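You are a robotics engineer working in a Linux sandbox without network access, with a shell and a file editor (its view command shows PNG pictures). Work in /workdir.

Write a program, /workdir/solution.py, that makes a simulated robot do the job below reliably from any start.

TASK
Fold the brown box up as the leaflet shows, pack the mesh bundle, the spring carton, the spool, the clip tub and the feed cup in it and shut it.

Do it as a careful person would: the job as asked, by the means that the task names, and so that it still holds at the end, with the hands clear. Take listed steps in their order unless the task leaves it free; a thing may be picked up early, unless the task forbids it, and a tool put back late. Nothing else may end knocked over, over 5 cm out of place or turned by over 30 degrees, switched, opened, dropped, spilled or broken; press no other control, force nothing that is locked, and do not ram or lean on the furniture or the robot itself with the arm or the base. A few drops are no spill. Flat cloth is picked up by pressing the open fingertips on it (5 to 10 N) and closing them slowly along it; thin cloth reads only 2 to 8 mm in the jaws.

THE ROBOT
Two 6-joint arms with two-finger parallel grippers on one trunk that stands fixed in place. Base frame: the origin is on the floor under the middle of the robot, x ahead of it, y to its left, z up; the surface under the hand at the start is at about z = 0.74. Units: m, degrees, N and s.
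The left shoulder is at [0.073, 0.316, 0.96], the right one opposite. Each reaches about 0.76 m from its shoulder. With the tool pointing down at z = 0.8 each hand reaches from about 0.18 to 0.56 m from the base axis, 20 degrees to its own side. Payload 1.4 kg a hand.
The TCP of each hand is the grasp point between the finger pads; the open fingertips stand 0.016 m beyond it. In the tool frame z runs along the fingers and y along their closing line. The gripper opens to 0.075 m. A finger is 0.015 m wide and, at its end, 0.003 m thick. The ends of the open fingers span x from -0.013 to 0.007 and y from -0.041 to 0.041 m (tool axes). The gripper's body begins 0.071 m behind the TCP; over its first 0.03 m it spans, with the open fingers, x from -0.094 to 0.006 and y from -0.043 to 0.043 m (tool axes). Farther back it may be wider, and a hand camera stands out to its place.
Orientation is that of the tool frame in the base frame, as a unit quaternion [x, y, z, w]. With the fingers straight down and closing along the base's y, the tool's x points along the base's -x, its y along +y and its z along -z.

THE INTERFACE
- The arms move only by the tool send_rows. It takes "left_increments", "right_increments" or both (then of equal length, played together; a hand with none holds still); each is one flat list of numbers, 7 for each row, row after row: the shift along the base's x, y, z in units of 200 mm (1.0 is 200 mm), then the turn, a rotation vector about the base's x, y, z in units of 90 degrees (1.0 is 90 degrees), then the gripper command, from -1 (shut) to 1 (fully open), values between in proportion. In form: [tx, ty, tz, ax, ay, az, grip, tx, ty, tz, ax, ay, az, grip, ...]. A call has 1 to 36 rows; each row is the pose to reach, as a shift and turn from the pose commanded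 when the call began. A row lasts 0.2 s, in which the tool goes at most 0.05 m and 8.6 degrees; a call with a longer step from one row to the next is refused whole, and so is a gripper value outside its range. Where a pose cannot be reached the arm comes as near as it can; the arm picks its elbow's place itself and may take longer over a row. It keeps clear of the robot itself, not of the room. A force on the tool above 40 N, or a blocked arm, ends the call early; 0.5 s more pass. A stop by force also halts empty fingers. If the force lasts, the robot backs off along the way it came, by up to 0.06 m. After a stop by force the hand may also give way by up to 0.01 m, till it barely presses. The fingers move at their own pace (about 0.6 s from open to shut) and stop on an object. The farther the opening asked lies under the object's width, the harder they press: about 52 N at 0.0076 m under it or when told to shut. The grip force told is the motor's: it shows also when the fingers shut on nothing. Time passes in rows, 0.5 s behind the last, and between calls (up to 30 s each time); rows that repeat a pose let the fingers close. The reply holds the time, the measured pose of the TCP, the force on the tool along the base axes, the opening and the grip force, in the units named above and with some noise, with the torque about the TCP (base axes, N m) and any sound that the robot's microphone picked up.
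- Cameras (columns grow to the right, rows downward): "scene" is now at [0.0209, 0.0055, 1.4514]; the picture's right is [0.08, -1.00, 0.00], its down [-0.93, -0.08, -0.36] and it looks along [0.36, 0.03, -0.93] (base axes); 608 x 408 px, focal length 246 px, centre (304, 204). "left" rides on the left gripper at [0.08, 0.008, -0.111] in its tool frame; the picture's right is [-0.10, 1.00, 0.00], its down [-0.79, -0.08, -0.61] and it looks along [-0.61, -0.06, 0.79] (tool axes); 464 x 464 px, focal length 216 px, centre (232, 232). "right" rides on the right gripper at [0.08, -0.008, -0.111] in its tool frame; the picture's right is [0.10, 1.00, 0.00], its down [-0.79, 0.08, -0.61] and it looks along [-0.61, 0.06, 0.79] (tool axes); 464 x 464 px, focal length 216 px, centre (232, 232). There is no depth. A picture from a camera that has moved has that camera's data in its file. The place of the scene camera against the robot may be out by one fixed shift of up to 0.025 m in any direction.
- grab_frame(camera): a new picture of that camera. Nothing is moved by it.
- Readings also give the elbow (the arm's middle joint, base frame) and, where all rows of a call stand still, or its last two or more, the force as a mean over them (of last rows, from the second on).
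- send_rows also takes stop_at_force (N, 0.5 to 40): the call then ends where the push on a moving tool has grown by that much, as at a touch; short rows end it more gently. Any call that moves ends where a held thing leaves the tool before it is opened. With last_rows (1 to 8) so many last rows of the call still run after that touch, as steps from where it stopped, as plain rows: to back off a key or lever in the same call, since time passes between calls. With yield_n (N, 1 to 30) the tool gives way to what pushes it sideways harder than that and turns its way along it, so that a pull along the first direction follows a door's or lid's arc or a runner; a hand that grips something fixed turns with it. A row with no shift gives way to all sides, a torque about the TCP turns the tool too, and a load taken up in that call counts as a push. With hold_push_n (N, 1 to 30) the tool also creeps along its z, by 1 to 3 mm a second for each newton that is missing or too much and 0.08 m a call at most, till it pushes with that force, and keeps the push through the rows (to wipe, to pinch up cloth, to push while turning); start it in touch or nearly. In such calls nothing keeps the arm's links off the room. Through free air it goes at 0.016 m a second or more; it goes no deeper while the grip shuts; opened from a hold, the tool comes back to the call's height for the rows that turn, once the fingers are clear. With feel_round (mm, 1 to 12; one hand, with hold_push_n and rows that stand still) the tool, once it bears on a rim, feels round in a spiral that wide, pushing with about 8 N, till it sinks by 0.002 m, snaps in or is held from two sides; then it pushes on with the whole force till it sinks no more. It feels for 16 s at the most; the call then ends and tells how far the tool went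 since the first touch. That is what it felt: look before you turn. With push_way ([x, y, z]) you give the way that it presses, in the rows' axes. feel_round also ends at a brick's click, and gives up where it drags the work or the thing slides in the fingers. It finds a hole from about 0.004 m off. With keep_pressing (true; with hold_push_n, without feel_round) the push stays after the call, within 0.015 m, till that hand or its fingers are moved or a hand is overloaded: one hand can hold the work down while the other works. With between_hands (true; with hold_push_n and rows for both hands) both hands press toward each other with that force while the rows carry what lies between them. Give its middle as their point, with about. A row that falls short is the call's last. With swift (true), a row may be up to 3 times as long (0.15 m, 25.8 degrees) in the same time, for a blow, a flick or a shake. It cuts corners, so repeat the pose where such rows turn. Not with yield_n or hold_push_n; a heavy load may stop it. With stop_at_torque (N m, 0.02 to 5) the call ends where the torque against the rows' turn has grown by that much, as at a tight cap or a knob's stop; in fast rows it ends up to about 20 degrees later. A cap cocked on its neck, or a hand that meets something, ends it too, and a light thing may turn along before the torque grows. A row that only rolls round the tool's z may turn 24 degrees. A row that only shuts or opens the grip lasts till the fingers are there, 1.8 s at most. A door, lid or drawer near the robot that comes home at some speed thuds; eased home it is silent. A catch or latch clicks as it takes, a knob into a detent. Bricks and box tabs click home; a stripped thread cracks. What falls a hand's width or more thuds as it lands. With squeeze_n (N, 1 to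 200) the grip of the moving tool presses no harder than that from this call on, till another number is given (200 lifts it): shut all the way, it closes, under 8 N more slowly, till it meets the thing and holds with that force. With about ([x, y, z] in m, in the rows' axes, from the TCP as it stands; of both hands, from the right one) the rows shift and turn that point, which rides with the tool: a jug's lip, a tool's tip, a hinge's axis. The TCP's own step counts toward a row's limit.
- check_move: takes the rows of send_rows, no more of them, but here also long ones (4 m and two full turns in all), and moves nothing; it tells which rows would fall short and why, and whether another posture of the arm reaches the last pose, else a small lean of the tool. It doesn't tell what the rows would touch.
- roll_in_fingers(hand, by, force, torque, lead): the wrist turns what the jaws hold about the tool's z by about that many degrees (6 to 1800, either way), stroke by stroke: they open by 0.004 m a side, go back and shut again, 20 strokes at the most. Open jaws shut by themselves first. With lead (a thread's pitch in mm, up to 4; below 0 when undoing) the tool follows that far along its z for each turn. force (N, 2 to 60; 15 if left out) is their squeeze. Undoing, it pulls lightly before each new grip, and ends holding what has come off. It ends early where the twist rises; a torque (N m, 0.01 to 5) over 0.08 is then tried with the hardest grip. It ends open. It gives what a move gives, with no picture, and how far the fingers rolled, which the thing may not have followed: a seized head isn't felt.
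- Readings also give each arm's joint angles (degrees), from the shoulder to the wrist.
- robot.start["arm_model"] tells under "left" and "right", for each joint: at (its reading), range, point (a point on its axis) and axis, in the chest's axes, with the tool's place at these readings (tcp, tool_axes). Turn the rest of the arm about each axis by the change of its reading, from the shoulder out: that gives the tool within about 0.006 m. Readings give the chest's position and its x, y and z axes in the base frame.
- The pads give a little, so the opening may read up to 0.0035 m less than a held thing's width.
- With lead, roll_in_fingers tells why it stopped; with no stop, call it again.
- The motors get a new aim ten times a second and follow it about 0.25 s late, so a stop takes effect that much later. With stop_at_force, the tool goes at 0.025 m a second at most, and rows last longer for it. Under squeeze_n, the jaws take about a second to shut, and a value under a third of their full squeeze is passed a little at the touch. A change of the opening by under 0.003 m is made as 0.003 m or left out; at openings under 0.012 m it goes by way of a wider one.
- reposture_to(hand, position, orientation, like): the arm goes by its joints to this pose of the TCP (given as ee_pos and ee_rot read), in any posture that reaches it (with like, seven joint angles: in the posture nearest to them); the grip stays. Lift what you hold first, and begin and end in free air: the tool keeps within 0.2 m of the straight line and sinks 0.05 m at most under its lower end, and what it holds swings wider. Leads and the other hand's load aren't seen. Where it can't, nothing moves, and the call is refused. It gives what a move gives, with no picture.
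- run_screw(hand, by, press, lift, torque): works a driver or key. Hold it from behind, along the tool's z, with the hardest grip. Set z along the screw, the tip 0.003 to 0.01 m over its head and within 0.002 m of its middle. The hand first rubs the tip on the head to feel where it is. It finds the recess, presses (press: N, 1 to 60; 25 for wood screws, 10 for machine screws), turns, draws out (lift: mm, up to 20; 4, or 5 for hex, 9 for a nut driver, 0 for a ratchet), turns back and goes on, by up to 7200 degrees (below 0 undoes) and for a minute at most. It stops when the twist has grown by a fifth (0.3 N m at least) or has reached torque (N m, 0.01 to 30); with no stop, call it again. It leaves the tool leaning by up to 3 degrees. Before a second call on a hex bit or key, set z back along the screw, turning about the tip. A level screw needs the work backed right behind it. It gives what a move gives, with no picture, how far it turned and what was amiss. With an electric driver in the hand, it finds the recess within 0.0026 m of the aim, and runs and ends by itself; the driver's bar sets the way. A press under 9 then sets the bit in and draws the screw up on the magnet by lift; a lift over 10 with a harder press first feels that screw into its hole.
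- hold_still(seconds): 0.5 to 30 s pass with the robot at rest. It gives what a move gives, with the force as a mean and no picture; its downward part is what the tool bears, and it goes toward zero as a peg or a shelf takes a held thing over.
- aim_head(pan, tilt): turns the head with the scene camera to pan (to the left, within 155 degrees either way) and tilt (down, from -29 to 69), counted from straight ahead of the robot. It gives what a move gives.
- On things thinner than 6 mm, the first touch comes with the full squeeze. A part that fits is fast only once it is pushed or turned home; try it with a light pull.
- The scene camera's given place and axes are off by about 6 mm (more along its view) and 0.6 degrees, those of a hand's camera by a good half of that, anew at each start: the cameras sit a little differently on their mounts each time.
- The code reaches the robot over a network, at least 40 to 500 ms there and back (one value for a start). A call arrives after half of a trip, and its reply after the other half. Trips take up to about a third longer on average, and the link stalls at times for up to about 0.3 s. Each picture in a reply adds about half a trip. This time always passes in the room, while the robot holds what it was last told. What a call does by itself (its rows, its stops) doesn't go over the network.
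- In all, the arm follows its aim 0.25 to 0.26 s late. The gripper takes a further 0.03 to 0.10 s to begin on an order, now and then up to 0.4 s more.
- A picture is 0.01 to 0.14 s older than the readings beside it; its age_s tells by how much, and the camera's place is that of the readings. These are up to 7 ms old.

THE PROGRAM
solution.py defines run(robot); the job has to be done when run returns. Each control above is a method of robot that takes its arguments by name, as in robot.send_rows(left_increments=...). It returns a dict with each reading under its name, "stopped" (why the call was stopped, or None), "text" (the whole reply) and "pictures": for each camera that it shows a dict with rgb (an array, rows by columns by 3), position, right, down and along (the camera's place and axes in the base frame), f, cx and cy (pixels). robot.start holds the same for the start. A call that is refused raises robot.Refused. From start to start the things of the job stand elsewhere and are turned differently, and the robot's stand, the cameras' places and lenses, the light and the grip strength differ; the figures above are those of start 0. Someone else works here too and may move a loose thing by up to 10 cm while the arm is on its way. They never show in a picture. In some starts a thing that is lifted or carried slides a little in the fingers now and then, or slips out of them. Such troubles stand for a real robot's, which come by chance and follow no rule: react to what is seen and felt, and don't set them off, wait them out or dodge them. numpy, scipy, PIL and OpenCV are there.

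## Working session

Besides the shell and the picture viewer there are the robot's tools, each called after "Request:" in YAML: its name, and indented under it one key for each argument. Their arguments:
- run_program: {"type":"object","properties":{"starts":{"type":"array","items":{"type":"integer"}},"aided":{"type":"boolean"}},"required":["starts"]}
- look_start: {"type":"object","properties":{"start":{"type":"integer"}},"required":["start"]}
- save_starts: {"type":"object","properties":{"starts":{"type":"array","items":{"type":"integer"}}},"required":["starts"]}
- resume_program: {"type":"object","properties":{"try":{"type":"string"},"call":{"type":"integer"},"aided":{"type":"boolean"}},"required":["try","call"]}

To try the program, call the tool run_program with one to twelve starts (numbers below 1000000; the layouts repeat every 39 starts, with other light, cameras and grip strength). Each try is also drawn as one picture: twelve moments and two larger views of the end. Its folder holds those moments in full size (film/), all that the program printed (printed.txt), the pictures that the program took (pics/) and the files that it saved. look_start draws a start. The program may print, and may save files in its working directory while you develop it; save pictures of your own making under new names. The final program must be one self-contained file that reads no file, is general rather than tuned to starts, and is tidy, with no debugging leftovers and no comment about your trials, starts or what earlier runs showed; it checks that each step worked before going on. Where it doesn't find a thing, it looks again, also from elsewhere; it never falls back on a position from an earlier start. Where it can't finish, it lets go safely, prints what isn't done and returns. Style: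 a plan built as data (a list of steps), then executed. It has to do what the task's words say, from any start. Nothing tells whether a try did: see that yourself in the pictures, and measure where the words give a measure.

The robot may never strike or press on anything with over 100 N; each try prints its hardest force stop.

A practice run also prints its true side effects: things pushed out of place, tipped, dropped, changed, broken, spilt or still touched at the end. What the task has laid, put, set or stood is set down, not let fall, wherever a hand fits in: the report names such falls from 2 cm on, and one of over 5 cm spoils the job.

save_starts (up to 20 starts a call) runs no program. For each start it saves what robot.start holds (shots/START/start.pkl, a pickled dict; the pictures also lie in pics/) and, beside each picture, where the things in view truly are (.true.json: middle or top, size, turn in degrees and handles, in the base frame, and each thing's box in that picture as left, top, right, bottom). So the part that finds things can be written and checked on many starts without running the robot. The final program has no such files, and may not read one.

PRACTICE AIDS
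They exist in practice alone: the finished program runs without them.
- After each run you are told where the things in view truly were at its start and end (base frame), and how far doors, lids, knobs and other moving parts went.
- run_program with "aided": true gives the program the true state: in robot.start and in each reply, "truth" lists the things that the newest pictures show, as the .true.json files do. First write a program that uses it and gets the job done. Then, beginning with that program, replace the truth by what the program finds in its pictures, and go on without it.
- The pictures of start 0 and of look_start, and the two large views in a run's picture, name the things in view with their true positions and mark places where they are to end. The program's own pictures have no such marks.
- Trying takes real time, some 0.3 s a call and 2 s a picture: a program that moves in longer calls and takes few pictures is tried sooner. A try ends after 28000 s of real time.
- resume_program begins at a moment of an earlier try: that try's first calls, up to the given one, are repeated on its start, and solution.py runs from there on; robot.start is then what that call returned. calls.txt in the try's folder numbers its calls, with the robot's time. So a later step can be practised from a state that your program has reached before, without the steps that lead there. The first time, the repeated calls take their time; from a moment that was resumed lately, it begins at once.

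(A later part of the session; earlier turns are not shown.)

```bash
cd /workdir && cat src/30_moves.py src/35_handle.py
```

```text
# ---------------------------------------------------------------- common moves

HOME = {h: pose([0.21, 0.45 * SIDE[h], 0.99], DOWN) for h in HANDS}


def tool_at(tip, R):
    return pose(tip - R @ TIP, R)


def wrench_at(T, point, force):
    return np.r_[force, np.cross(point - apply(T, TIP), force)]


def hand_for(rig, y):
    """The hand on the side of the box's lid (y > 0) or of its front."""
    return 'left' if y * rig.box()[1, 1] > 0 else 'right'


def headroom(rig):
    """A height at which the fingertips pass over the box."""
    return max(0.085, 0.04 + max(corners[:, 2].max() for corners in panel_corners(rig.state[FOLDS])))


def park(rig, *hands):
    for h in hands:
        if np.linalg.norm(twist_to(rig.goal[h], HOME[h])) > 0.001:
            rig.travel(h, HOME[h], headroom(rig) if h == hand_for(rig, 1) else 0.1)


def withdraw(rig, h, far=0.08):
    """Take the load off a hand and draw it back along its fingers."""
    T = rig.goal[h]
    rig.go(h, T, shifted(T, 0.006 * Z), shifted(T, 0.01 * Z - far * T[:3, 2]), loose=True)


def leaning(rig, y, lean):
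    """The hand leaning toward the box's lid (y > 0) or front, with its camera toward the robot."""
    across = rig.box()[:3, 0]
    return rot(across, -lean * np.sign(y)) @ axes(-Z, -np.sign(across[0]) * across)


def bear_down(rig, h, T, opening, force):
    rig.travel(h, shifted(T, 0.012 * Z), 0.09, opening)
    rig.go(h, T, T, push=[np.zeros(3), -force * Z], step=0.006)


def pin_lid(rig):
    """Hold the flat lid down with the shut fingers."""
    bear_down(rig, hand_for(rig, 1), tool_at(apply(rig.box(), [0, 0.22, 0]), leaning(rig, 1, 35)), 0.0, 20)


def hold_base(rig, y, lean, force):
    """Hold the base down with the open fingers, leaning away from the other hand."""
    box = rig.box()
    R = box[:3, :3] @ rot(X, -lean * np.sign(y)) @ axes(-Z, np.sign(y) * Y)
    bear_down(rig, hand_for(rig, y), tool_at(apply(box, [0, y, 0]), R), 0.075, force)


def observe(rig, camera, *loose):
    """Bring the estimate of the box up to date; loose is as for fit_box."""
    rig.doubt(BOX, [0.003, 0.003, 0.02])
    rig.doubt(FOLDS, 0.03 * (rig.state[FOLDS] > 0.05))
    rig.doubt([HINGE[name] for name, _, _ in loose], 0.5)
    shot = rig.look(camera)
    if not fit_box(rig, shot, loose):
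        rig.doubt(BOX, [0.05, 0.05, 0.3])
        if not fit_box(rig, shot, loose, match_box(rig, shot, 0.13, np.arange(-40, 41, 2))):
            raise Failed('the box is not to be made out')


# ---------------------------------------------------------------- looking round

def find_blank(rig):
    """Move the arms out of view, and find the blank and the table's edge."""
    rig.follow({h: [HOME[h]] for h in HANDS}, step=0.04)
    rig.take(rig.robot.aim_head(pan=0, tilt=62))
    shot = rig.look('scene')
    rig.state[BOX] = 0.42, 0.05, 0
    rig.state[BOX] = match_box(rig, shot, 0.3, np.r_[-60:61:3, 120:241:3])
    if not fit_box(rig, shot):
        raise Failed('the blank is not to be made out')
    find_table(rig, shot)


def calibrate(rig, h):
    """Look at the blank from several sides, to learn where this hand truly is."""
    s, fitted = SIDE[h], 0
    rig.look(h)
    middle = np.r_[np.clip(rig.state[BOX][0], 0.35, 0.46), rig.state[BOX][1], TABLE]
    for shift, yaw, lean in (((-0.04, 0.06, 0.15), 45, (0, -10)), ((-0.03, 0.02, 0.08), 90, (-20, 0)), ((-0.05, -0.04, 0.08), 10, (-25, 0)),
                             ((0, 0, 0.08), 50, (10, -25)), ((-0.05, 0.05, 0.07), 110, (0, 0))):
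        T = pose(middle + np.multiply(shift, [1, s, 1]), turn(np.radians([lean[0] * s, lean[1], 0])) @ rot(Z, -s * yaw) @ DOWN)
        while rig.arm[h].room([T]) < 3 and T[0, 3] > 0.25:
            T = shifted(T, 0.01 * unit((rig.arm[h].points[0] - T[:3, 3]) * [1, 1, 0]))
        rig.travel(h, T, 0.07)
        shot = rig.look(h)
        fitted += fitted > 0 and fit_box(rig, shot) or fit_box(rig, shot, (), match_box(rig, shot, 0.12, np.arange(-12, 13, 1.5)))
    park(rig, h)
    if fitted < 4:
        observe(rig, 'scene')
        raise Failed('the %s hand does not see the blank well' % h)


def facing(rig):
    """1 when the lid lies to the robot's left, else -1."""
    return 1 if np.cos(rig.state[BOX][2]) > 0 else -1


def named(rig, name):
    """The panel that 'near' or 'far' in its name stands for."""
    near, far = HANDS[::facing(rig)]
    return name.replace('near', near).replace('far', far)


def work_place(rig):
    """Where both hands can best work on the blank. It stays short of the leaflet, with room for a finger
    beyond the far side or wing while that is the next to be folded."""
    toward, rim = facing(rig), np.vstack(panel_corners(rig.state[FOLDS]))
    if rig.angle(named(rig, 'far side')) < 45:
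        rim = np.vstack([rim, [toward * 0.148, 0, 0]])
    elif rig.angle('front wall') > 80 and rig.angle(named(rig, 'far lid wing')) < 45:
        rim = np.vstack([rim, [toward * 0.135, 0.215, 0]])
    x, y = toward * rim[:, 0], toward * (rim[:, 1] - 0.11)
    foot, skew, right, left = rig.leaflet
    room = foot + skew * y - x - 0.005 + np.maximum(0, np.maximum(right - y, y - left) - 0.03)
    return np.array([min(max(0.39, rig.edge + 0.103), room.min()), -0.11 * toward, np.pi * (toward < 0)])


def packing_place(rig):
    return np.array([min(max(0.33, rig.edge + 0.078), work_place(rig)[0]), 0, work_place(rig)[2]])


def way_to(rig, place):
    """The box's places on a slide to this one; it turns about the middle of the blank."""
    start, middle = rig.state[BOX], np.array([0, 0.075, 0])
    ends = apply(flat_pose(start), middle), apply(flat_pose(place), middle)
    yaws = start[2] + np.linspace(0, 1, 8) * ((place[2] - start[2] + np.pi) % (2 * np.pi) - np.pi)
    return [np.r_[(point - turn(yaw * Z) @ middle)[:2], yaw] for point, yaw in zip(np.linspace(*ends, 8), yaws)]


def is_at(rig, place, within=0.012):
    way = way_to(rig, place)
    return np.linalg.norm((way[-1] - way[0]) * [1, 1, 0.15]) < within


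def slide_box(rig, where):
    """Slide the box under two fingertips to the place that where tells."""
    place = where(rig)
    if is_at(rig, place):
        return
    way = [flat_pose(p) for p in way_to(rig, place)]
    spots = [(x, y) for y in (0.03, 0.2, -0.02) for x in (0, 0.035, -0.035)]
    holds = [(h, tool_at(np.array([*spot, 0]), axes(-Z, [*polar(a), 0]))) for spot in spots for h in HANDS for a in range(0, 360, 45)
             if a % 180 == 0 or spot[0] == 0 or rig.angle('left side') < 5]
    h, hold = max(holds, key=lambda c: min(10, rig.arm[c[0]].room([B @ c[1] for B in way]), 500 * rig.clearance(c[0], [B @ c[1] for B in way])))
    park(rig, OTHER[h])
    rig.travel(h, shifted(way[0] @ hold, 0.06 * Z), headroom(rig), 0.075)
    observe(rig, h)
    way = [flat_pose(p) for p in way_to(rig, place)]
    bear_down(rig, h, way[0] @ hold, 0.075, 19)
    hold = inv(way[0]) @ rig.tool(h)
    path = [B @ hold for B in way]
    way_round = twist_to(path[0], path[-1])
    if np.linalg.norm(way_round[:2]) < 0.35 * abs(way_round[5]):
        path = [shifted(T, 0.02 * swing * Y) for T, swing in zip(path, (0, 1, 0, -1, 0, 1, 0.5, 0))]
    pushes = [3.8 * shift / max(0.002, np.linalg.norm(shift)) - 19 * Z for shift in np.diff([T[:3, 3] for T in path], axis=0)]
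    push = pushes[-1]
    rig.go(h, *np.repeat(path, 2, 0)[1:-1], push=np.repeat(pushes, 2, 0), step=0.012, rest=2)
    for _ in range(3):
        miss = twist_to(rig.tool(h), way[-1] @ hold) * [1, 1, 0, 0, 0, 1]
        if np.linalg.norm(miss[:2]) > 0.004:
            rig.go(h, nudged(rig.goal[h], miss), push=push, step=0.006, rest=2)
    moved = rig.tool(h) @ inv(hold)
    rig.state[BOX] = moved[0, 3], moved[1, 3], np.arctan2(moved[1, 0], moved[0, 0])
    rig.go(h, rig.tool(h), push=-19 * Z, rest=0, step=0.006)
    withdraw(rig, h, 0.06)
    observe(rig, h)
    if not is_at(rig, place):
        raise Failed('the box did not follow')


# ---------------------------------------------------------------- handling the things

SEEN = 0.66         # how well a thing must show to be believed
PAD = np.array([0, 0, 0.008])
BERTHS = {'spring carton': (0.043, -0.036), 'mesh bundle': (-0.0385, -0.036),       # from the middle of the box, base axes
          'clip tub': (0.0535, 0.036), 'feed cup': (0.0, 0.036), 'spool': (-0.0535, 0.036)}


def find_things(rig, names=THINGS):
    """Look for these things from the head, and with the hands for those that it does not show."""
    park(rig, *HANDS)
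    views = [('scene', None)] + [(h, pose([x, SIDE[h] * y, 0.94], rot(Y, -15) @ DOWN)) for y in (0.42, 0.22) for x in (0.3, 0.45) for h in HANDS]
    missing = set(names)
    for camera, T in views:
        if T is not None:
            rig.travel(camera, T, 0.2)
        shot = rig.look(camera)
        for name in sorted(missing):
            place, shows = find_thing(rig, shot, THINGS[name], np.array([0.45, 0]), 0.68)
            if shows > SEEN:
                rig.places[name] = place
                missing.remove(name)
        if T is not None:
            park(rig, camera)
        if not missing:
            return
    raise Failed('not found: ' + ', '.join(sorted(missing)))


def survey(rig):
    park(rig, *HANDS)
    find_table(rig, rig.look('scene'))
    find_things(rig)


def floor_at(rig, place):
    return CARD if (abs(apply(inv(rig.box()), [*place[:2], TABLE])[:2]) < 0.085).all() else 0.0


def hand_at(place):
    return 'left' if place[1] > 0 else 'right'


def grasp_pose(rig, place, yaw, lean):
    """The hand round a thing, with its camera toward this yaw, leaning to the camera's side."""
    R = axes(-Z, [*polar(yaw), 0]) @ rot(Y, -lean)
    return pose(np.r_[place[:2], TABLE + floor_at(rig, place) + 0.014 + 0.00006 * abs(lean)] - R @ PAD, R)


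def finger_room(rig, thing, T, opening):
    """How far the open fingers stay from the other things."""
    fingers = apply(T, [(x, s * (opening / 2 + 0.004), 0) for x in (0.007, -0.008, -0.02) for s in (1, -1)])[:, :2]
    rims = [np.float32(THINGS[name].outline(place)[:, :2]) for name, place in rig.places.items() if name != thing.name]
    return min([0.02] + [-cv2.pointPolygonTest(rim, tuple(point), True) - 0.004 for rim in rims for point in fingers])


def best_grasp(rig, h, thing, place, leans=(0, 12, -12, 24, -24, 35, 44, 51), yaws=None):
    """The most upright grasp that leaves room: (ease, lean, yaw)."""
    if yaws is None:
        yaws = np.arange(0, 360, 15) if thing.round else np.degrees(place[2]) + np.array([0, 180])
    best = (-np.inf,)
    for lean in leans:
        for yaw in yaws:
            T = grasp_pose(rig, place, yaw, lean)
            path = [T, shifted(T, 0.06 * Z - 0.04 * T[:3, 2] * (lean > 30))]
            ease = min(10, rig.arm[h].room(path), 3 + 500 * rig.clearance(h, path), 1 + 1000 * finger_room(rig, thing, T, thing.width + 0.02))
            best = max(best, (ease - 0.01 * abs(rig.arm[h].posture(T)[0][5]), lean, yaw))
        if best[0] > 2:
            break
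    return best


def pick(rig, h, thing, height, leans):
    """Look at a thing from near and take it. Tells the lean of the grasp, and the hand's pose relative to the thing."""
    place, boxed = rig.places[thing.name], floor_at(rig, rig.places[thing.name]) > 0
    yaws = np.degrees(rig.state[BOX][2]) + np.array([0, 180]) if boxed and thing.round else None
    opening = min(0.075, thing.width + (0.012 if boxed else 0.026))
    for _ in range(3):
        ease, lean, yaw = best_grasp(rig, h, thing, place, leans, yaws)
        if ease < -8:
            raise Failed('no way to take the ' + thing.name)
        T = grasp_pose(rig, place, yaw, lean)
        rig.travel(h, shifted(T, 0.065 * Z - 0.04 * T[:3, 2] * (lean > 30)), height, 0.075)
        seen, shows = find_thing(rig, rig.look(h), thing, place, 0.13, floor_at(rig, place))
        if shows < SEEN:
            find_things(rig, [thing.name])
            seen = rig.places[thing.name]
        turned = (seen[2] - place[2] + np.pi / 2) % np.pi - np.pi / 2
        near = shows >= SEEN and np.linalg.norm(seen[:2] - place[:2]) < 0.02 and abs(turned) < 0.3
        place = rig.places[thing.name] = seen
        if near:
            break
    else:
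        raise Failed('the %s is not to be made out' % thing.name)
    yaw += np.degrees(turned)
    T = grasp_pose(rig, place, yaw, lean)
    rig.go(h, shifted(T, 0.04 * Z), T, grip=opening, step=0.012)
    rig.settle(h, 0.002)
    rig.go(h, T, grip=0.0, squeeze_n=thing.squeeze, rest=7)
    hold = inv(flat_pose([*place[:2], np.radians(yaw)])) @ shifted(rig.tool(h), -floor_at(rig, place) * Z)
    hold[1, 3] = 0
    if not holds(rig, h, thing):
        release(rig, h, 0.075)
        raise Failed('the %s is not in the fingers' % thing.name)
    return lean, hold


def holds(rig, h, thing):
    return -0.009 < rig.width(h) - thing.width < 0.006


def release(rig, h, opening):
    T = rig.goal[h]
    rig.go(h, T, grip=opening, rest=2, squeeze_n=200, loose=True)
    rig.go(h, shifted(T, 0.045 * Z), shifted(T, 0.075 * Z), grip=[opening, 0.075], step=0.012, loose=True)


def carry(rig, h, thing, hold, place, height):
    rig.travel(h, shifted(flat_pose(place) @ hold, 0.06 * Z), height, step=0.03)
    if not holds(rig, h, thing):
        rig.go(h, rig.goal[h], grip=0.075, squeeze_n=200, loose=True)
        find_things(rig, [thing.name])
        raise Failed('the %s slipped out' % thing.name)


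def set_down(rig, h, thing, hold, place):
    T = shifted(flat_pose(place) @ hold, floor_at(rig, place) * Z)
    rig.go(h, shifted(T, 0.048 * Z), step=0.012, loose=True)
    rig.settle(h, 0.0015)
    rig.go(h, shifted(T, 0.01 * Z), T, push=[np.zeros(3), -2 * Z], step=0.008, loose=True)
    rig.go(h, rig.tool(h), rest=0, loose=True)
    release(rig, h, thing.width + 0.009)
    seen, shows = find_thing(rig, rig.look(h), thing, place, 0.06, floor_at(rig, place))
    rig.places[thing.name] = seen
    if shows < SEEN:
        find_things(rig, [thing.name])


def in_the_way(rig, thing, place, margin=0.0):
    """Whether a thing would be in the way of the blank or the hands."""
    work, rim = work_place(rig), thing.outline(place)
    zone = rim[:, 0].max() > packing_place(rig)[0] - 0.17 - margin and rim[:, 0].min() < work[0] + 0.17 + margin
    swept = [abs(apply(inv(flat_pose(p)), rim)[:, :2] - [0, 0.075]) for p in way_to(rig, work)]
    return zone and abs(rim[:, 1]).min() < 0.355 + margin or any((r < np.array([0.15, 0.265]) + margin).all(1).any() for r in swept)


def spare_spot(rig, h, thing, leans):
    """A free spot at the side, from which the thing can be taken with the hand upright."""
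    points, _, bare = bare_table(rig, rig.look('scene'))
    free = cv2.distanceTransform((bare & (points[..., 0] > max(0.2, rig.edge))).astype('u1'), cv2.DIST_L2, 5) * 0.004
    spots = points[::3, ::3][(free[::3, ::3] > thing.radius + 0.008) & (SIDE[h] * points[::3, ::3, 1] > 0.25)][:, :2]
    for name, place in rig.places.items():
        if name != thing.name:
            spots = spots[np.linalg.norm(spots - place[:2], axis=1) > thing.radius + THINGS[name].radius + 0.015]
    for spot in sorted(spots, key=lambda spot: np.linalg.norm((spot - [0.42, 0.38 * SIDE[h]]) * [0.6, 1])):
        place = np.r_[spot, np.pi]
        if not in_the_way(rig, thing, place, 0.008) and all(best_grasp(rig, h, thing, place, [lean], [180])[0] > 4 for lean in leans):
            return place
    raise Failed('no spot for the ' + thing.name)


def is_ready(rig, name):
    thing, place = THINGS[name], rig.places[name]
    return not in_the_way(rig, thing, place) and best_grasp(rig, hand_at(place), thing, place, [0])[0] > 1


def rake(rig, h, thing):
    """Draw a thing that is too far off to be grasped nearer, with the fingertips on its top."""
    def way(lean, swing, side):
        top = np.r_[rig.places[thing.name][:2], TABLE + thing.height]
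        out = unit((top - rig.arm[h].points[0]) * [1, 1, 0])
        across = rot(Z, swing) @ np.cross(Z, out)
        R = rot(across, -lean) @ axes(-Z, side * across)
        return [tool_at(top + shift, R) for shift in (0.04 * Z - 0.05 * out, 0.015 * Z, 0 * Z, -0.08 * out, 0.05 * Z - 0.13 * out)]
    best = max([(lean, swing, side) for lean in (45, 55, 62) for swing in (0, 15, -15, 30, -30) for side in (1, -1)], key=lambda c: rig.ease(h, way(*c)))
    rig.travel(h, way(*best)[0], 0.1, 0.075)
    seen, shows = find_thing(rig, rig.look(h), thing, rig.places[thing.name], 0.13)
    if shows > SEEN:
        rig.places[thing.name] = seen
    _, over, on, near, away = way(*best)
    rig.go(h, over, grip=0.0, step=0.012, rest=2)
    rig.settle(h, 0.002)
    rig.go(h, on, on, near, push=[np.zeros(3), -5 * Z, -5 * Z], step=0.008, rest=2)
    rig.go(h, near, shifted(near, 0.015 * Z), away, step=0.012)
    find_things(rig, [thing.name])


def put_aside(rig, name):
    """Move a thing that is in the way, or awkward to take, to a spot at the side."""
    if is_ready(rig, name):
        return
    thing, h = THINGS[name], hand_at(rig.places[name])
    park(rig, h)
    for _ in range(3):
        ease, lean, _ = best_grasp(rig, h, thing, rig.places[name])
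        if ease > 0 or np.linalg.norm(rig.places[name][:2] - rig.arm[h].points[0][:2]) < 0.5:
            break
        rake(rig, h, thing)
    spot = spare_spot(rig, h, thing, {0, lean})
    _, hold = pick(rig, h, thing, 0.1, [lean])
    carry(rig, h, thing, hold, spot, 0.075)
    set_down(rig, h, thing, hold, spot)
    if not is_ready(rig, name):
        raise Failed('the %s is still in the way' % name)


def berth(rig, name):
    """Where a thing goes in the box."""
    box = rig.box()
    way = np.sign(box[0, 0])
    return np.r_[apply(box, [way * BERTHS[name][0], way * BERTHS[name][1] + 0.0035, 0])[:2], rig.state[BOX][2] + np.pi * (way > 0)]


def is_packed(rig, name):
    rim = apply(inv(rig.box()), THINGS[name].outline(rig.places[name]))
    miss = abs(rig.places[name] - berth(rig, name))
    return abs(rim[:, 0]).max() < 0.0835 and -0.072 < rim[:, 1].min() and rim[:, 1].max() < 0.08 and miss[0] < 0.006 and miss[1] < 0.01


def pack(rig, name):
    thing, h = THINGS[name], 'right' if name in ('spring carton', 'feed cup') else 'left'
    park(rig, OTHER[h])
    height = headroom(rig) + 0.01 if h == hand_for(rig, 1) else 0.09
    _, hold = pick(rig, h, thing, height, [0])
    carry(rig, h, thing, hold, berth(rig, name), height)
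    observe(rig, h)
    set_down(rig, h, thing, hold, berth(rig, name))
    if not is_packed(rig, name):
        raise Failed('the %s is not in its place' % name)
```

```bash
cd /workdir && cat src/40_fold.py src/45_ears.py src/50_front.py
```

```text
# ---------------------------------------------------------------- folding

GRIP = 4700         # newtons a metre of asked opening
NAIL = 0.0025       # thickness of a fingertip


def outer_face(fold, radius):
    """A point on the underside of a folded panel, outward and upward from the top of its crease."""
    return radius * polar(fold) + CARD / 2 * (polar(fold - 90) - [0, 1])


class Straddle:
    """One hand astride a crease that lies on the table: its inner finger holds the blank down
    while its outer finger works the panel."""

    def __init__(self, rig, name, along=0.0):
        self.rig, self.name, self.panel, self.along, self.drift = rig, name, PANELS[name], along, 0.0
        self.length, choices = self.panel.length, []
        for self.hand in HANDS:
            for self.way in (1, -1):
                self.aim_at(0.02)
                path = [self.pose(lean, 0.045) for lean in (0, 20, 40)]
                choices.append((rig.arm[self.hand].room(path), self.hand, self.way))
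        _, self.hand, self.way = max(choices)

    def aim_at(self, inside):
        """Choose the inner fingertip's place, so far inside the crease."""
        box = self.rig.box()
        self.out, self.axis = box[:3, :3] @ self.panel.out, box[:3, :3] @ self.panel.axis
        self.anchor = apply(box, self.panel.crease) - (inside + self.drift) * self.out + self.along * self.way * self.axis
        self.upright = axes(-Z, self.way * self.axis) @ rot(Y, -4)

    def pose(self, lean, opening, height=0.0):
        """The hand leaning inward, with its inner fingertip over the anchor."""
        R = rot(self.axis, lean) @ self.upright
        return pose(self.anchor + height * Z + self.reach(lean, opening / 2) - R @ TIP, R)

    def reach(self, lean, distance):
        return distance * rot(self.axis, lean) @ self.out

    def press(self, lean, opening, force, moment=0.0):
        return np.r_[-force * Z, np.cross(self.reach(lean, opening / 2), force * Z) + moment * self.axis]

    def hover(self):
        """Go over the crease and look how far the panel is folded."""
        self.aim_at(0.02)
        self.rig.travel(self.hand, self.pose(0, 0.06, 0.07), 0.085, 0.075)
        observe(self.rig, self.hand, (self.name, 0, 100))
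        return self.rig.angle(self.name)

    def land(self, inside, opening, within):
        """Set one fingertip on the blank and one on the table. Tells the lean that this takes."""
        rig, h, lean = self.rig, self.hand, -np.degrees(CARD / opening)
        for again in range(3):
            if again:
                rig.go(h, shifted(rig.goal[h], 0.01 * Z))
            self.aim_at(inside)
            rig.go(h, self.pose(lean, opening, max(0.008, apply(rig.goal[h], TIP)[2] - TABLE)), self.pose(lean, opening, 0.008), grip=opening)
            rig.settle(h)
            rig.go(h, *[self.pose(lean, opening)] * 2, push=[np.zeros(3), -18 * Z], step=0.004)
            tip = apply(rig.tool(h), TIP) - self.reach(lean, opening / 2)
            miss = (tip - self.anchor) @ self.out - self.drift
            self.anchor, self.upright = tip, rot(self.axis, -lean) @ rig.tool(h)[:3, :3]
            self.drift += 0.8 * miss
            if abs(miss) < within:
                break
        return lean

    def most_lean(self, least):
        return max([least] + [lean for lean in (32, 36, 40) if self.rig.arm[self.hand].room([self.pose(lean, self.length)]) > 8])

    def play(self, steps):
        """Go through (lean, opening, squeeze, moment, force) steps with the inner finger pressed down.
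        If the arm is stopped, the stroke ends there."""
        with contextlib.suppress(Failed):
            self.rig.go(self.hand, *[self.pose(*s[:2]) for s in steps], grip=[s[1] - s[2] for s in steps],
                        push=[self.press(s[0], s[1], s[4], s[3]) for s in steps], step=0.02, rest=2, loose=True, squeeze_n=200)

    def let_go(self, lean, opening):
        """Open the jaws and stand the hand up with the blank still held; then take the load off."""
        rig, h = self.rig, self.hand
        steps = [(lean, width) for width in np.linspace(rig.width(h), opening, 4)[1:]] + [(lean / 2, opening), (0, opening)]
        self.play([(*step, 0, 0, 15) for step in steps])
        rig.go(h, rig.goal[h], shifted(rig.goal[h], 0.012 * Z), rest=0)

    def rock(self, angle, inside):
        """With the inner finger so far inside the crease, squeeze the panel's edge and lean the hand over,
        so that the edge rides up on the outer finger."""
        rig, h, flat = self.rig, self.hand, angle < 5
        edge = outer_face(angle, self.length)[0]
        first = self.land(0.007, edge + 0.017, 0.003) - 0.6 * flat
        self.anchor, span = self.anchor + (0.007 - inside) * self.out, inside + edge
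        rig.go(h, self.pose(first, span), push=self.press(first, span, 7), rest=0)
        rig.go(h, self.pose(first, span), push=self.press(first, span, 7), grip=span - 0.001, rest=4, loose=True)
        self.anchor = apply(rig.tool(h), TIP) - self.reach(first, rig.width(h) / 2)
        force = 27 if flat else 25
        rig.go(h, self.pose(first, span), push=self.press(first, span, force + 1), rest=0, loose=True)
        rig.go(h, self.pose(first, span), push=rig.push[h], grip=span - 0.014, squeeze_n=23 if flat else 19, rest=5, loose=True)
        span, most = rig.width(h), self.most_lean(28)
        asked = span - rig.reply[h + '_grasp_force'] / GRIP
        leans = np.linspace(first, most, 20)
        self.play([(lean, opening, opening - asked, 0.15 * (lean > first), force - 0.13 * lean)
                   for lean, opening in zip(leans, span - 0.003 * (leans / 40) ** 2)])
        self.let_go(most, edge + 0.017)

    def wind(self, angle, target):
        """Close the jaws on a raised panel, so that it slides up, and bear down on it with the outer finger."""
        length, radius = self.length, 0.77 * self.length
        lean = self.land(min(0.068 - outer_face(angle, length)[0], 0.054), 0.075, 0.004)
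        self.rig.go(self.hand, self.pose(lean, 0.075), push=self.press(lean, 0.075, 20), rest=0)
        heel = np.array([(apply(self.rig.box(), self.panel.crease) - self.anchor) @ self.out + NAIL, 0])
        steps, most = [], min(self.most_lean(34), bearing(outer_face(125, radius) + heel))
        for fold in np.r_[np.arange(angle + 6, min(target, 125), 6), np.arange(125, target + 1, 4)]:
            tip = outer_face(fold, radius) + heel
            lean = np.interp(fold, [max(62, angle), 115], [0, most]) if fold < 125 else min(most, bearing(tip))
            if fold - lean < 90:
                opening = (outer_face(fold, length) + heel) @ polar(lean)
            else:
                opening = tip @ polar(fold - 90) / (polar(lean) @ polar(fold - 90))
            steps.append((lean, opening - NAIL, np.interp(fold, [125, 145], [0.001, 0.002]), np.interp(fold, [115, 128, 145], [0.1, 0, -0.35]),
                          np.interp(fold, [60, 80, 120, 140], [24, 20, 20, 27])))
        self.play(steps)
        self.let_go(min(25, lean), 0.075)


def fold_panel(rig, name, rest, over):
    """Fold a panel over, to so many degrees, until it stands at rest degrees by itself."""
    slide_box(rig, work_place)
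    grip = Straddle(rig, named(rig, name))
    park(rig, OTHER[grip.hand])
    angle, before, winds, winding = grip.hover(), -np.inf, 0, False
    for _ in range(10):
        if angle >= rest - 2 * winds:
            return
        stuck = angle < before + 2
        winding = angle > 45 or (not winding and angle > 22 if stuck else angle > 29)
        if winding:
            grip.wind(angle, over + 2 * winds)
            winds += angle > 58
        else:
            grip.rock(angle, 0.003)
        before, angle = angle, grip.hover()
    raise Failed('the %s stands at %d degrees' % (name, angle))


def break_inner_crease(rig):
    """Start the fold between the front wall's top and the inner wall, while the hand has room for it."""
    grip = Straddle(rig, 'inner wall', 0.022)
    park(rig, OTHER[grip.hand])
    for _ in range(6):
        angle = grip.hover()
        if angle >= 19:
            return
        grip.rock(angle, 0.001)
    raise Failed('the inner wall stays flat')


def straighten_side(rig, name):
    """Press a side up again that has sagged."""
    grip = Straddle(rig, named(rig, name))
    park(rig, OTHER[grip.hand])
    grip.wind(grip.hover(), 98)
    if grip.hover() < 74:
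        raise Failed('the %s stands at %d degrees' % (name, rig.angle(grip.name)))


def sweep_ear(rig, h, name, target, height):
    """Sweep an ear inward with the shut fingers."""
    panel = PANELS[name]
    sense = -np.sign(panel.crease[0] * panel.out[1])

    def arc(lean, yaw):
        box = rig.box()
        hinge, out = apply(box, [np.sign(panel.crease[0]) * 0.0925, panel.crease[1], height]), box[:3, :3] @ panel.out
        rays = [rot(Z, -sense * fold) @ out for fold in np.linspace(rig.angle(name) - 24, target - 7, 12)]
        R = rot(np.cross(hinge - rig.arm[h].points[0], Z), lean)
        return [tool_at(hinge + 0.036 * ray, R @ rot(ray, -12 * sense * (lean == 0)) @ rot(Z, yaw) @ axes(-Z, -out)) for ray in rays]
    way = max([(lean, yaw) for lean in (0, 12, 22) for yaw in (0, 25, -25, 50, -50, 75, -75)], key=lambda way: rig.ease(h, arc(*way)))
    rig.travel(h, shifted(arc(*way)[0], (0.06 - height) * Z), 0.085, 0.0)
    observe(rig, h, (name, -10, 110))
    path = arc(*way)
    rig.go(h, shifted(path[0], (0.06 - height) * Z), path[0])
    rig.force_along(h, path[1:] + path[-1:], 0.0, TIP, most=5)
    rig.go(h, *path[-2:-7:-2], shifted(path[-6], (0.075 - height) * Z))
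    rig.go(h, rig.goal[h], grip=0.075, rest=2)
    rig.expect({name: 80})
    observe(rig, h, (name, -10, 110))


def fold_ears(rig, end, rest, target, height):
    """Hold the lid down and turn both ears at one end of the box inward."""
    h, names = hand_for(rig, -1), [side + ' ' + end + ' ear' for side in HANDS]
    park(rig, h)
    pin_lid(rig)
    for name in names:
        for more in (0, 6, 10):
            if rig.angle(name) < rest:
                sweep_ear(rig, h, name, target + more, height)
    withdraw(rig, OTHER[h])
    if min(map(rig.angle, names)) < rest - 3:
        raise Failed('the %s ears spring back' % end)


class End:
    """The hand that works on the chain of three panels at the box's front or back, with its camera toward the robot."""

    def __init__(self, rig, y, names):
        self.rig, self.hand, self.y, self.names = rig, hand_for(rig, y), y, names

    @property
    def out(self):
        return self.y * self.rig.box()[:3, 1]

    @property
    def axis(self):
        return self.y * self.rig.box()[:3, 0]

    @property
    def upright(self):
        return leaning(self.rig, self.y, 0)

    def frames(self, *angles):
        """The three panels' frames at these folds."""
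        folds, index = self.rig.state[FOLDS].copy(), [NAMES.index(name) for name in self.names]
        folds[np.subtract(index, 1)] = np.radians(angles)
        return self.rig.box() @ panel_frames(folds)[index]

    def tool(self, tip, lean, aside=0.0):
        """The hand leaning inward, with the middle between its fingertips so far outward from a point."""
        R = rot(self.axis, lean)
        return tool_at(tip + aside * R @ self.out, R @ self.upright)

    def pinch(self, where, opening, *loose):
        """Look, then go over a panel's free edge to the pose that where tells, and shut the jaws."""
        rig, h = self.rig, self.hand
        rig.travel(h, shifted(where(), -0.045 * where()[:3, 2]), 0.1, 0.06)
        observe(rig, h, *loose)
        T = where()
        rig.go(h, shifted(T, -0.04 * T[:3, 2]), T, grip=opening, step=0.012)
        rig.settle(h)
        rig.go(h, T, grip=0.0, rest=4)

    def play(self, steps):
        for T, opening, push in steps:
            self.rig.go(self.hand, T, grip=opening, push=push, step=0.01, loose=True)


class Front(End):
    def __init__(self, rig):
        super().__init__(rig, -1, ('front wall', 'wall top', 'inner wall'))

    def crease(self):
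        """Pinch the inner wall, press its crease on the table and turn it far over."""
        rig, h = self.rig, self.hand

        def step(fold):
            frame, aside = self.frames(0, rig.angle('wall top'), fold - rig.angle('wall top'))[2], 0.027 * self.upright[:, 0]
            T = self.tool(apply(frame, [0, -0.156, CARD / 2]) + aside, fold - 90)
            push = wrench_at(T, apply(frame, PANELS['inner wall'].crease) + aside, -18 * Z)
            return T, 0.0, push + np.r_[0, 0, 0, 0.17 * self.axis * (fold > 43)]

        def first():
            return max(42, rig.angle('wall top') + rig.angle('inner wall'))
        self.pinch(lambda: step(first())[0], 0.028, ('inner wall', 0, 90))
        steps = [step(fold) for fold in np.linspace(first(), 132, 9)]
        self.play(steps + [(step(98)[0], 0.0, np.zeros(6)), (step(87)[0], 0.03, np.zeros(6))])
        rig.go(h, shifted(rig.goal[h], 0.06 * Z), shifted(rig.goal[h], 0.065 * Z), grip=[0.03, 0.075], rest=2)
        observe(rig, h, ('inner wall', 0, 100))

    def lift(self):
        """Pinch the inner wall and lift the front wall by it."""
        rig, h = self.rig, self.hand

        def step(wall):
            top, rise = rig.angle('wall top'), rig.angle('wall top') + rig.angle('inner wall') - 90
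            lean = np.interp(wall, [0, 46], [rise, min(16, rise + 46)])
            frames = self.frames(wall, top, lean + 90 - wall - top)
            T = self.tool(apply(frames[2], [0, -0.156, CARD / 2]), lean)
            return T, 0.0, wrench_at(T, apply(frames[2], PANELS['inner wall'].crease), 4.5 * frames[0][:3, 2] * (wall > 0))
        self.pinch(lambda: step(rig.angle('front wall'))[0], 0.03)
        steps = [step(wall) for wall in np.linspace(rig.angle('front wall'), 46, 6)]
        self.play(steps + [(step(28)[0], 0.0, np.zeros(6)), (step(28)[0], 0.045, np.zeros(6))])
        rig.go(h, shifted(rig.goal[h], 0.05 * Z), shifted(rig.goal[h], 0.06 * Z), grip=[0.045, 0.075], rest=2)
        observe(rig, h, ('front wall', 0, 50))

    def roll(self):
        """Push the front wall up with one finger, and roll the inner wall over it with the other."""
        rig, h = self.rig, self.hand
        line, steps, aside = self.upright.T @ self.out, [], 0.05 * self.upright[:, 0]
        for wall in np.r_[np.arange(rig.angle('front wall') - 4, 86, 7), 89]:
            outer = apply(self.frames(wall, 0, 0)[0], [0, np.interp(wall, [30, 80], [-0.1235, -0.117]), -0.002]) + aside
            steps.append((self.tool(outer, np.interp(wall, [35, 80], [-48, -62]), -0.0375), 0.075))
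        steps += [(self.tool(outer, -62, -w / 2), w) for w in (0.068, 0.061, 0.054, 0.047)]
        for inner in np.arange(54, 178, 8):
            top = 1.8 * max(0, inner - 135)
            tip = apply(self.frames(89, top, inner - top)[2], [0, -0.165, -0.001]) + aside
            lean = min(-2, -np.degrees(np.arctan2((tip - outer)[2], (outer - tip) @ self.out)))
            opening = (outer - tip) @ self.out / np.cos(np.radians(lean))
            steps.append((self.tool(tip, lean, opening / 2), opening))
        path, grips = zip(*steps)
        rig.travel(h, shifted(path[0], 0.04 * self.out + 0.012 * Z), 0.12, 0.075)
        rig.go(h, path[0], step=0.01)
        rig.force_along(h, path[1:], grips[1:], [TIP + w / 2 * line for w in grips[1:]])
        for opening in (0.009, 0.006, 0.003):
            rig.go(h, rig.goal[h], grip=opening, rest=3, loose=True)

    def seat(self):
        """Clamp the doubled wall low down, and press its top with the edge of the gripper's body till the tabs click."""
        rig, h, heard = self.rig, self.hand, self.rig.clicks

        def at(height, opening, pitch):
            T = self.tool(apply(rig.box(), [0, -0.0885, height]) + 0.05 * self.upright[:, 0], 0, -opening / 2)
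            return about(apply(T, TIP), T[:3, 1], pitch) @ T
        rig.go(h, at(0.033, 0.01, 0), grip=0.008, loose=True)
        for opening, height, pitch in ((0.013, 0.028, 3), (0.016, 0.02, 6), (0.019, 0.012, 9), (0.019, 0.012, 12)):
            rig.go(h, at(height, opening, pitch), grip=opening, push=-5 * Z, step=0.005, loose=True)
        for opening in (0.012, 0.005, 0.0085):
            rig.go(h, at(0.012, max(opening, 0.01), 12), grip=opening, push=-4 * Z, step=0.005, rest=3, loose=True)
        for pitch, force in ((18, 4), (22, 4), (26, 4), (28, 10), (28, 16), (28, 22), (28, 28), (30, 31)):
            if rig.clicks < heard + 2:
                T = at(0.012, 0.01, pitch)
                rig.go(h, T, push=wrench_at(T, apply(T, [-0.094, 0, -0.071]), -force * Z), step=0.01, rest=2, loose=True)
        T = at(0.014, 0.01, 15)
        rig.go(h, T, step=0.01, loose=True)
        rig.go(h, T, shifted(T, 0.06 * Z), shifted(T, 0.07 * Z), grip=[0.03, 0.03, 0.075], step=0.015, rest=2, loose=True)


def crease_inner_wall(rig):
    pin_lid(rig)
    Front(rig).crease()
    withdraw(rig, hand_for(rig, 1))
    if rig.angle('inner wall') < 58:
        raise Failed('the inner wall springs back')


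def raise_front(rig):
    hold_base(rig, 0.04, 33, 23)
    for _ in range(3):
        if rig.angle('front wall') < 14:
            Front(rig).lift()
    if rig.angle('front wall') < 14:
        raise Failed('the front wall stays flat')


def lock_front(rig):
    if not rig.push[hand_for(rig, 1)].any():
        hold_base(rig, 0.04, 33, 23)
    front, heard = Front(rig), rig.clicks
    front.roll()
    front.seat()
    locked = {'front wall': 89.4, 'wall top': 79.5, 'inner wall': 99.5, 'left side': 88.5, 'right side': 88.5, 'left front ear': 90, 'right front ear': 90}
    rig.expect(locked if rig.clicks > heard else {'front wall': 50, 'wall top': 25, 'inner wall': 72})
    observe(rig, front.hand, ('front wall', 20, 92))
    withdraw(rig, OTHER[front.hand])
    if rig.angle('front wall') < 85:
        raise Failed('the tabs have not caught')
```

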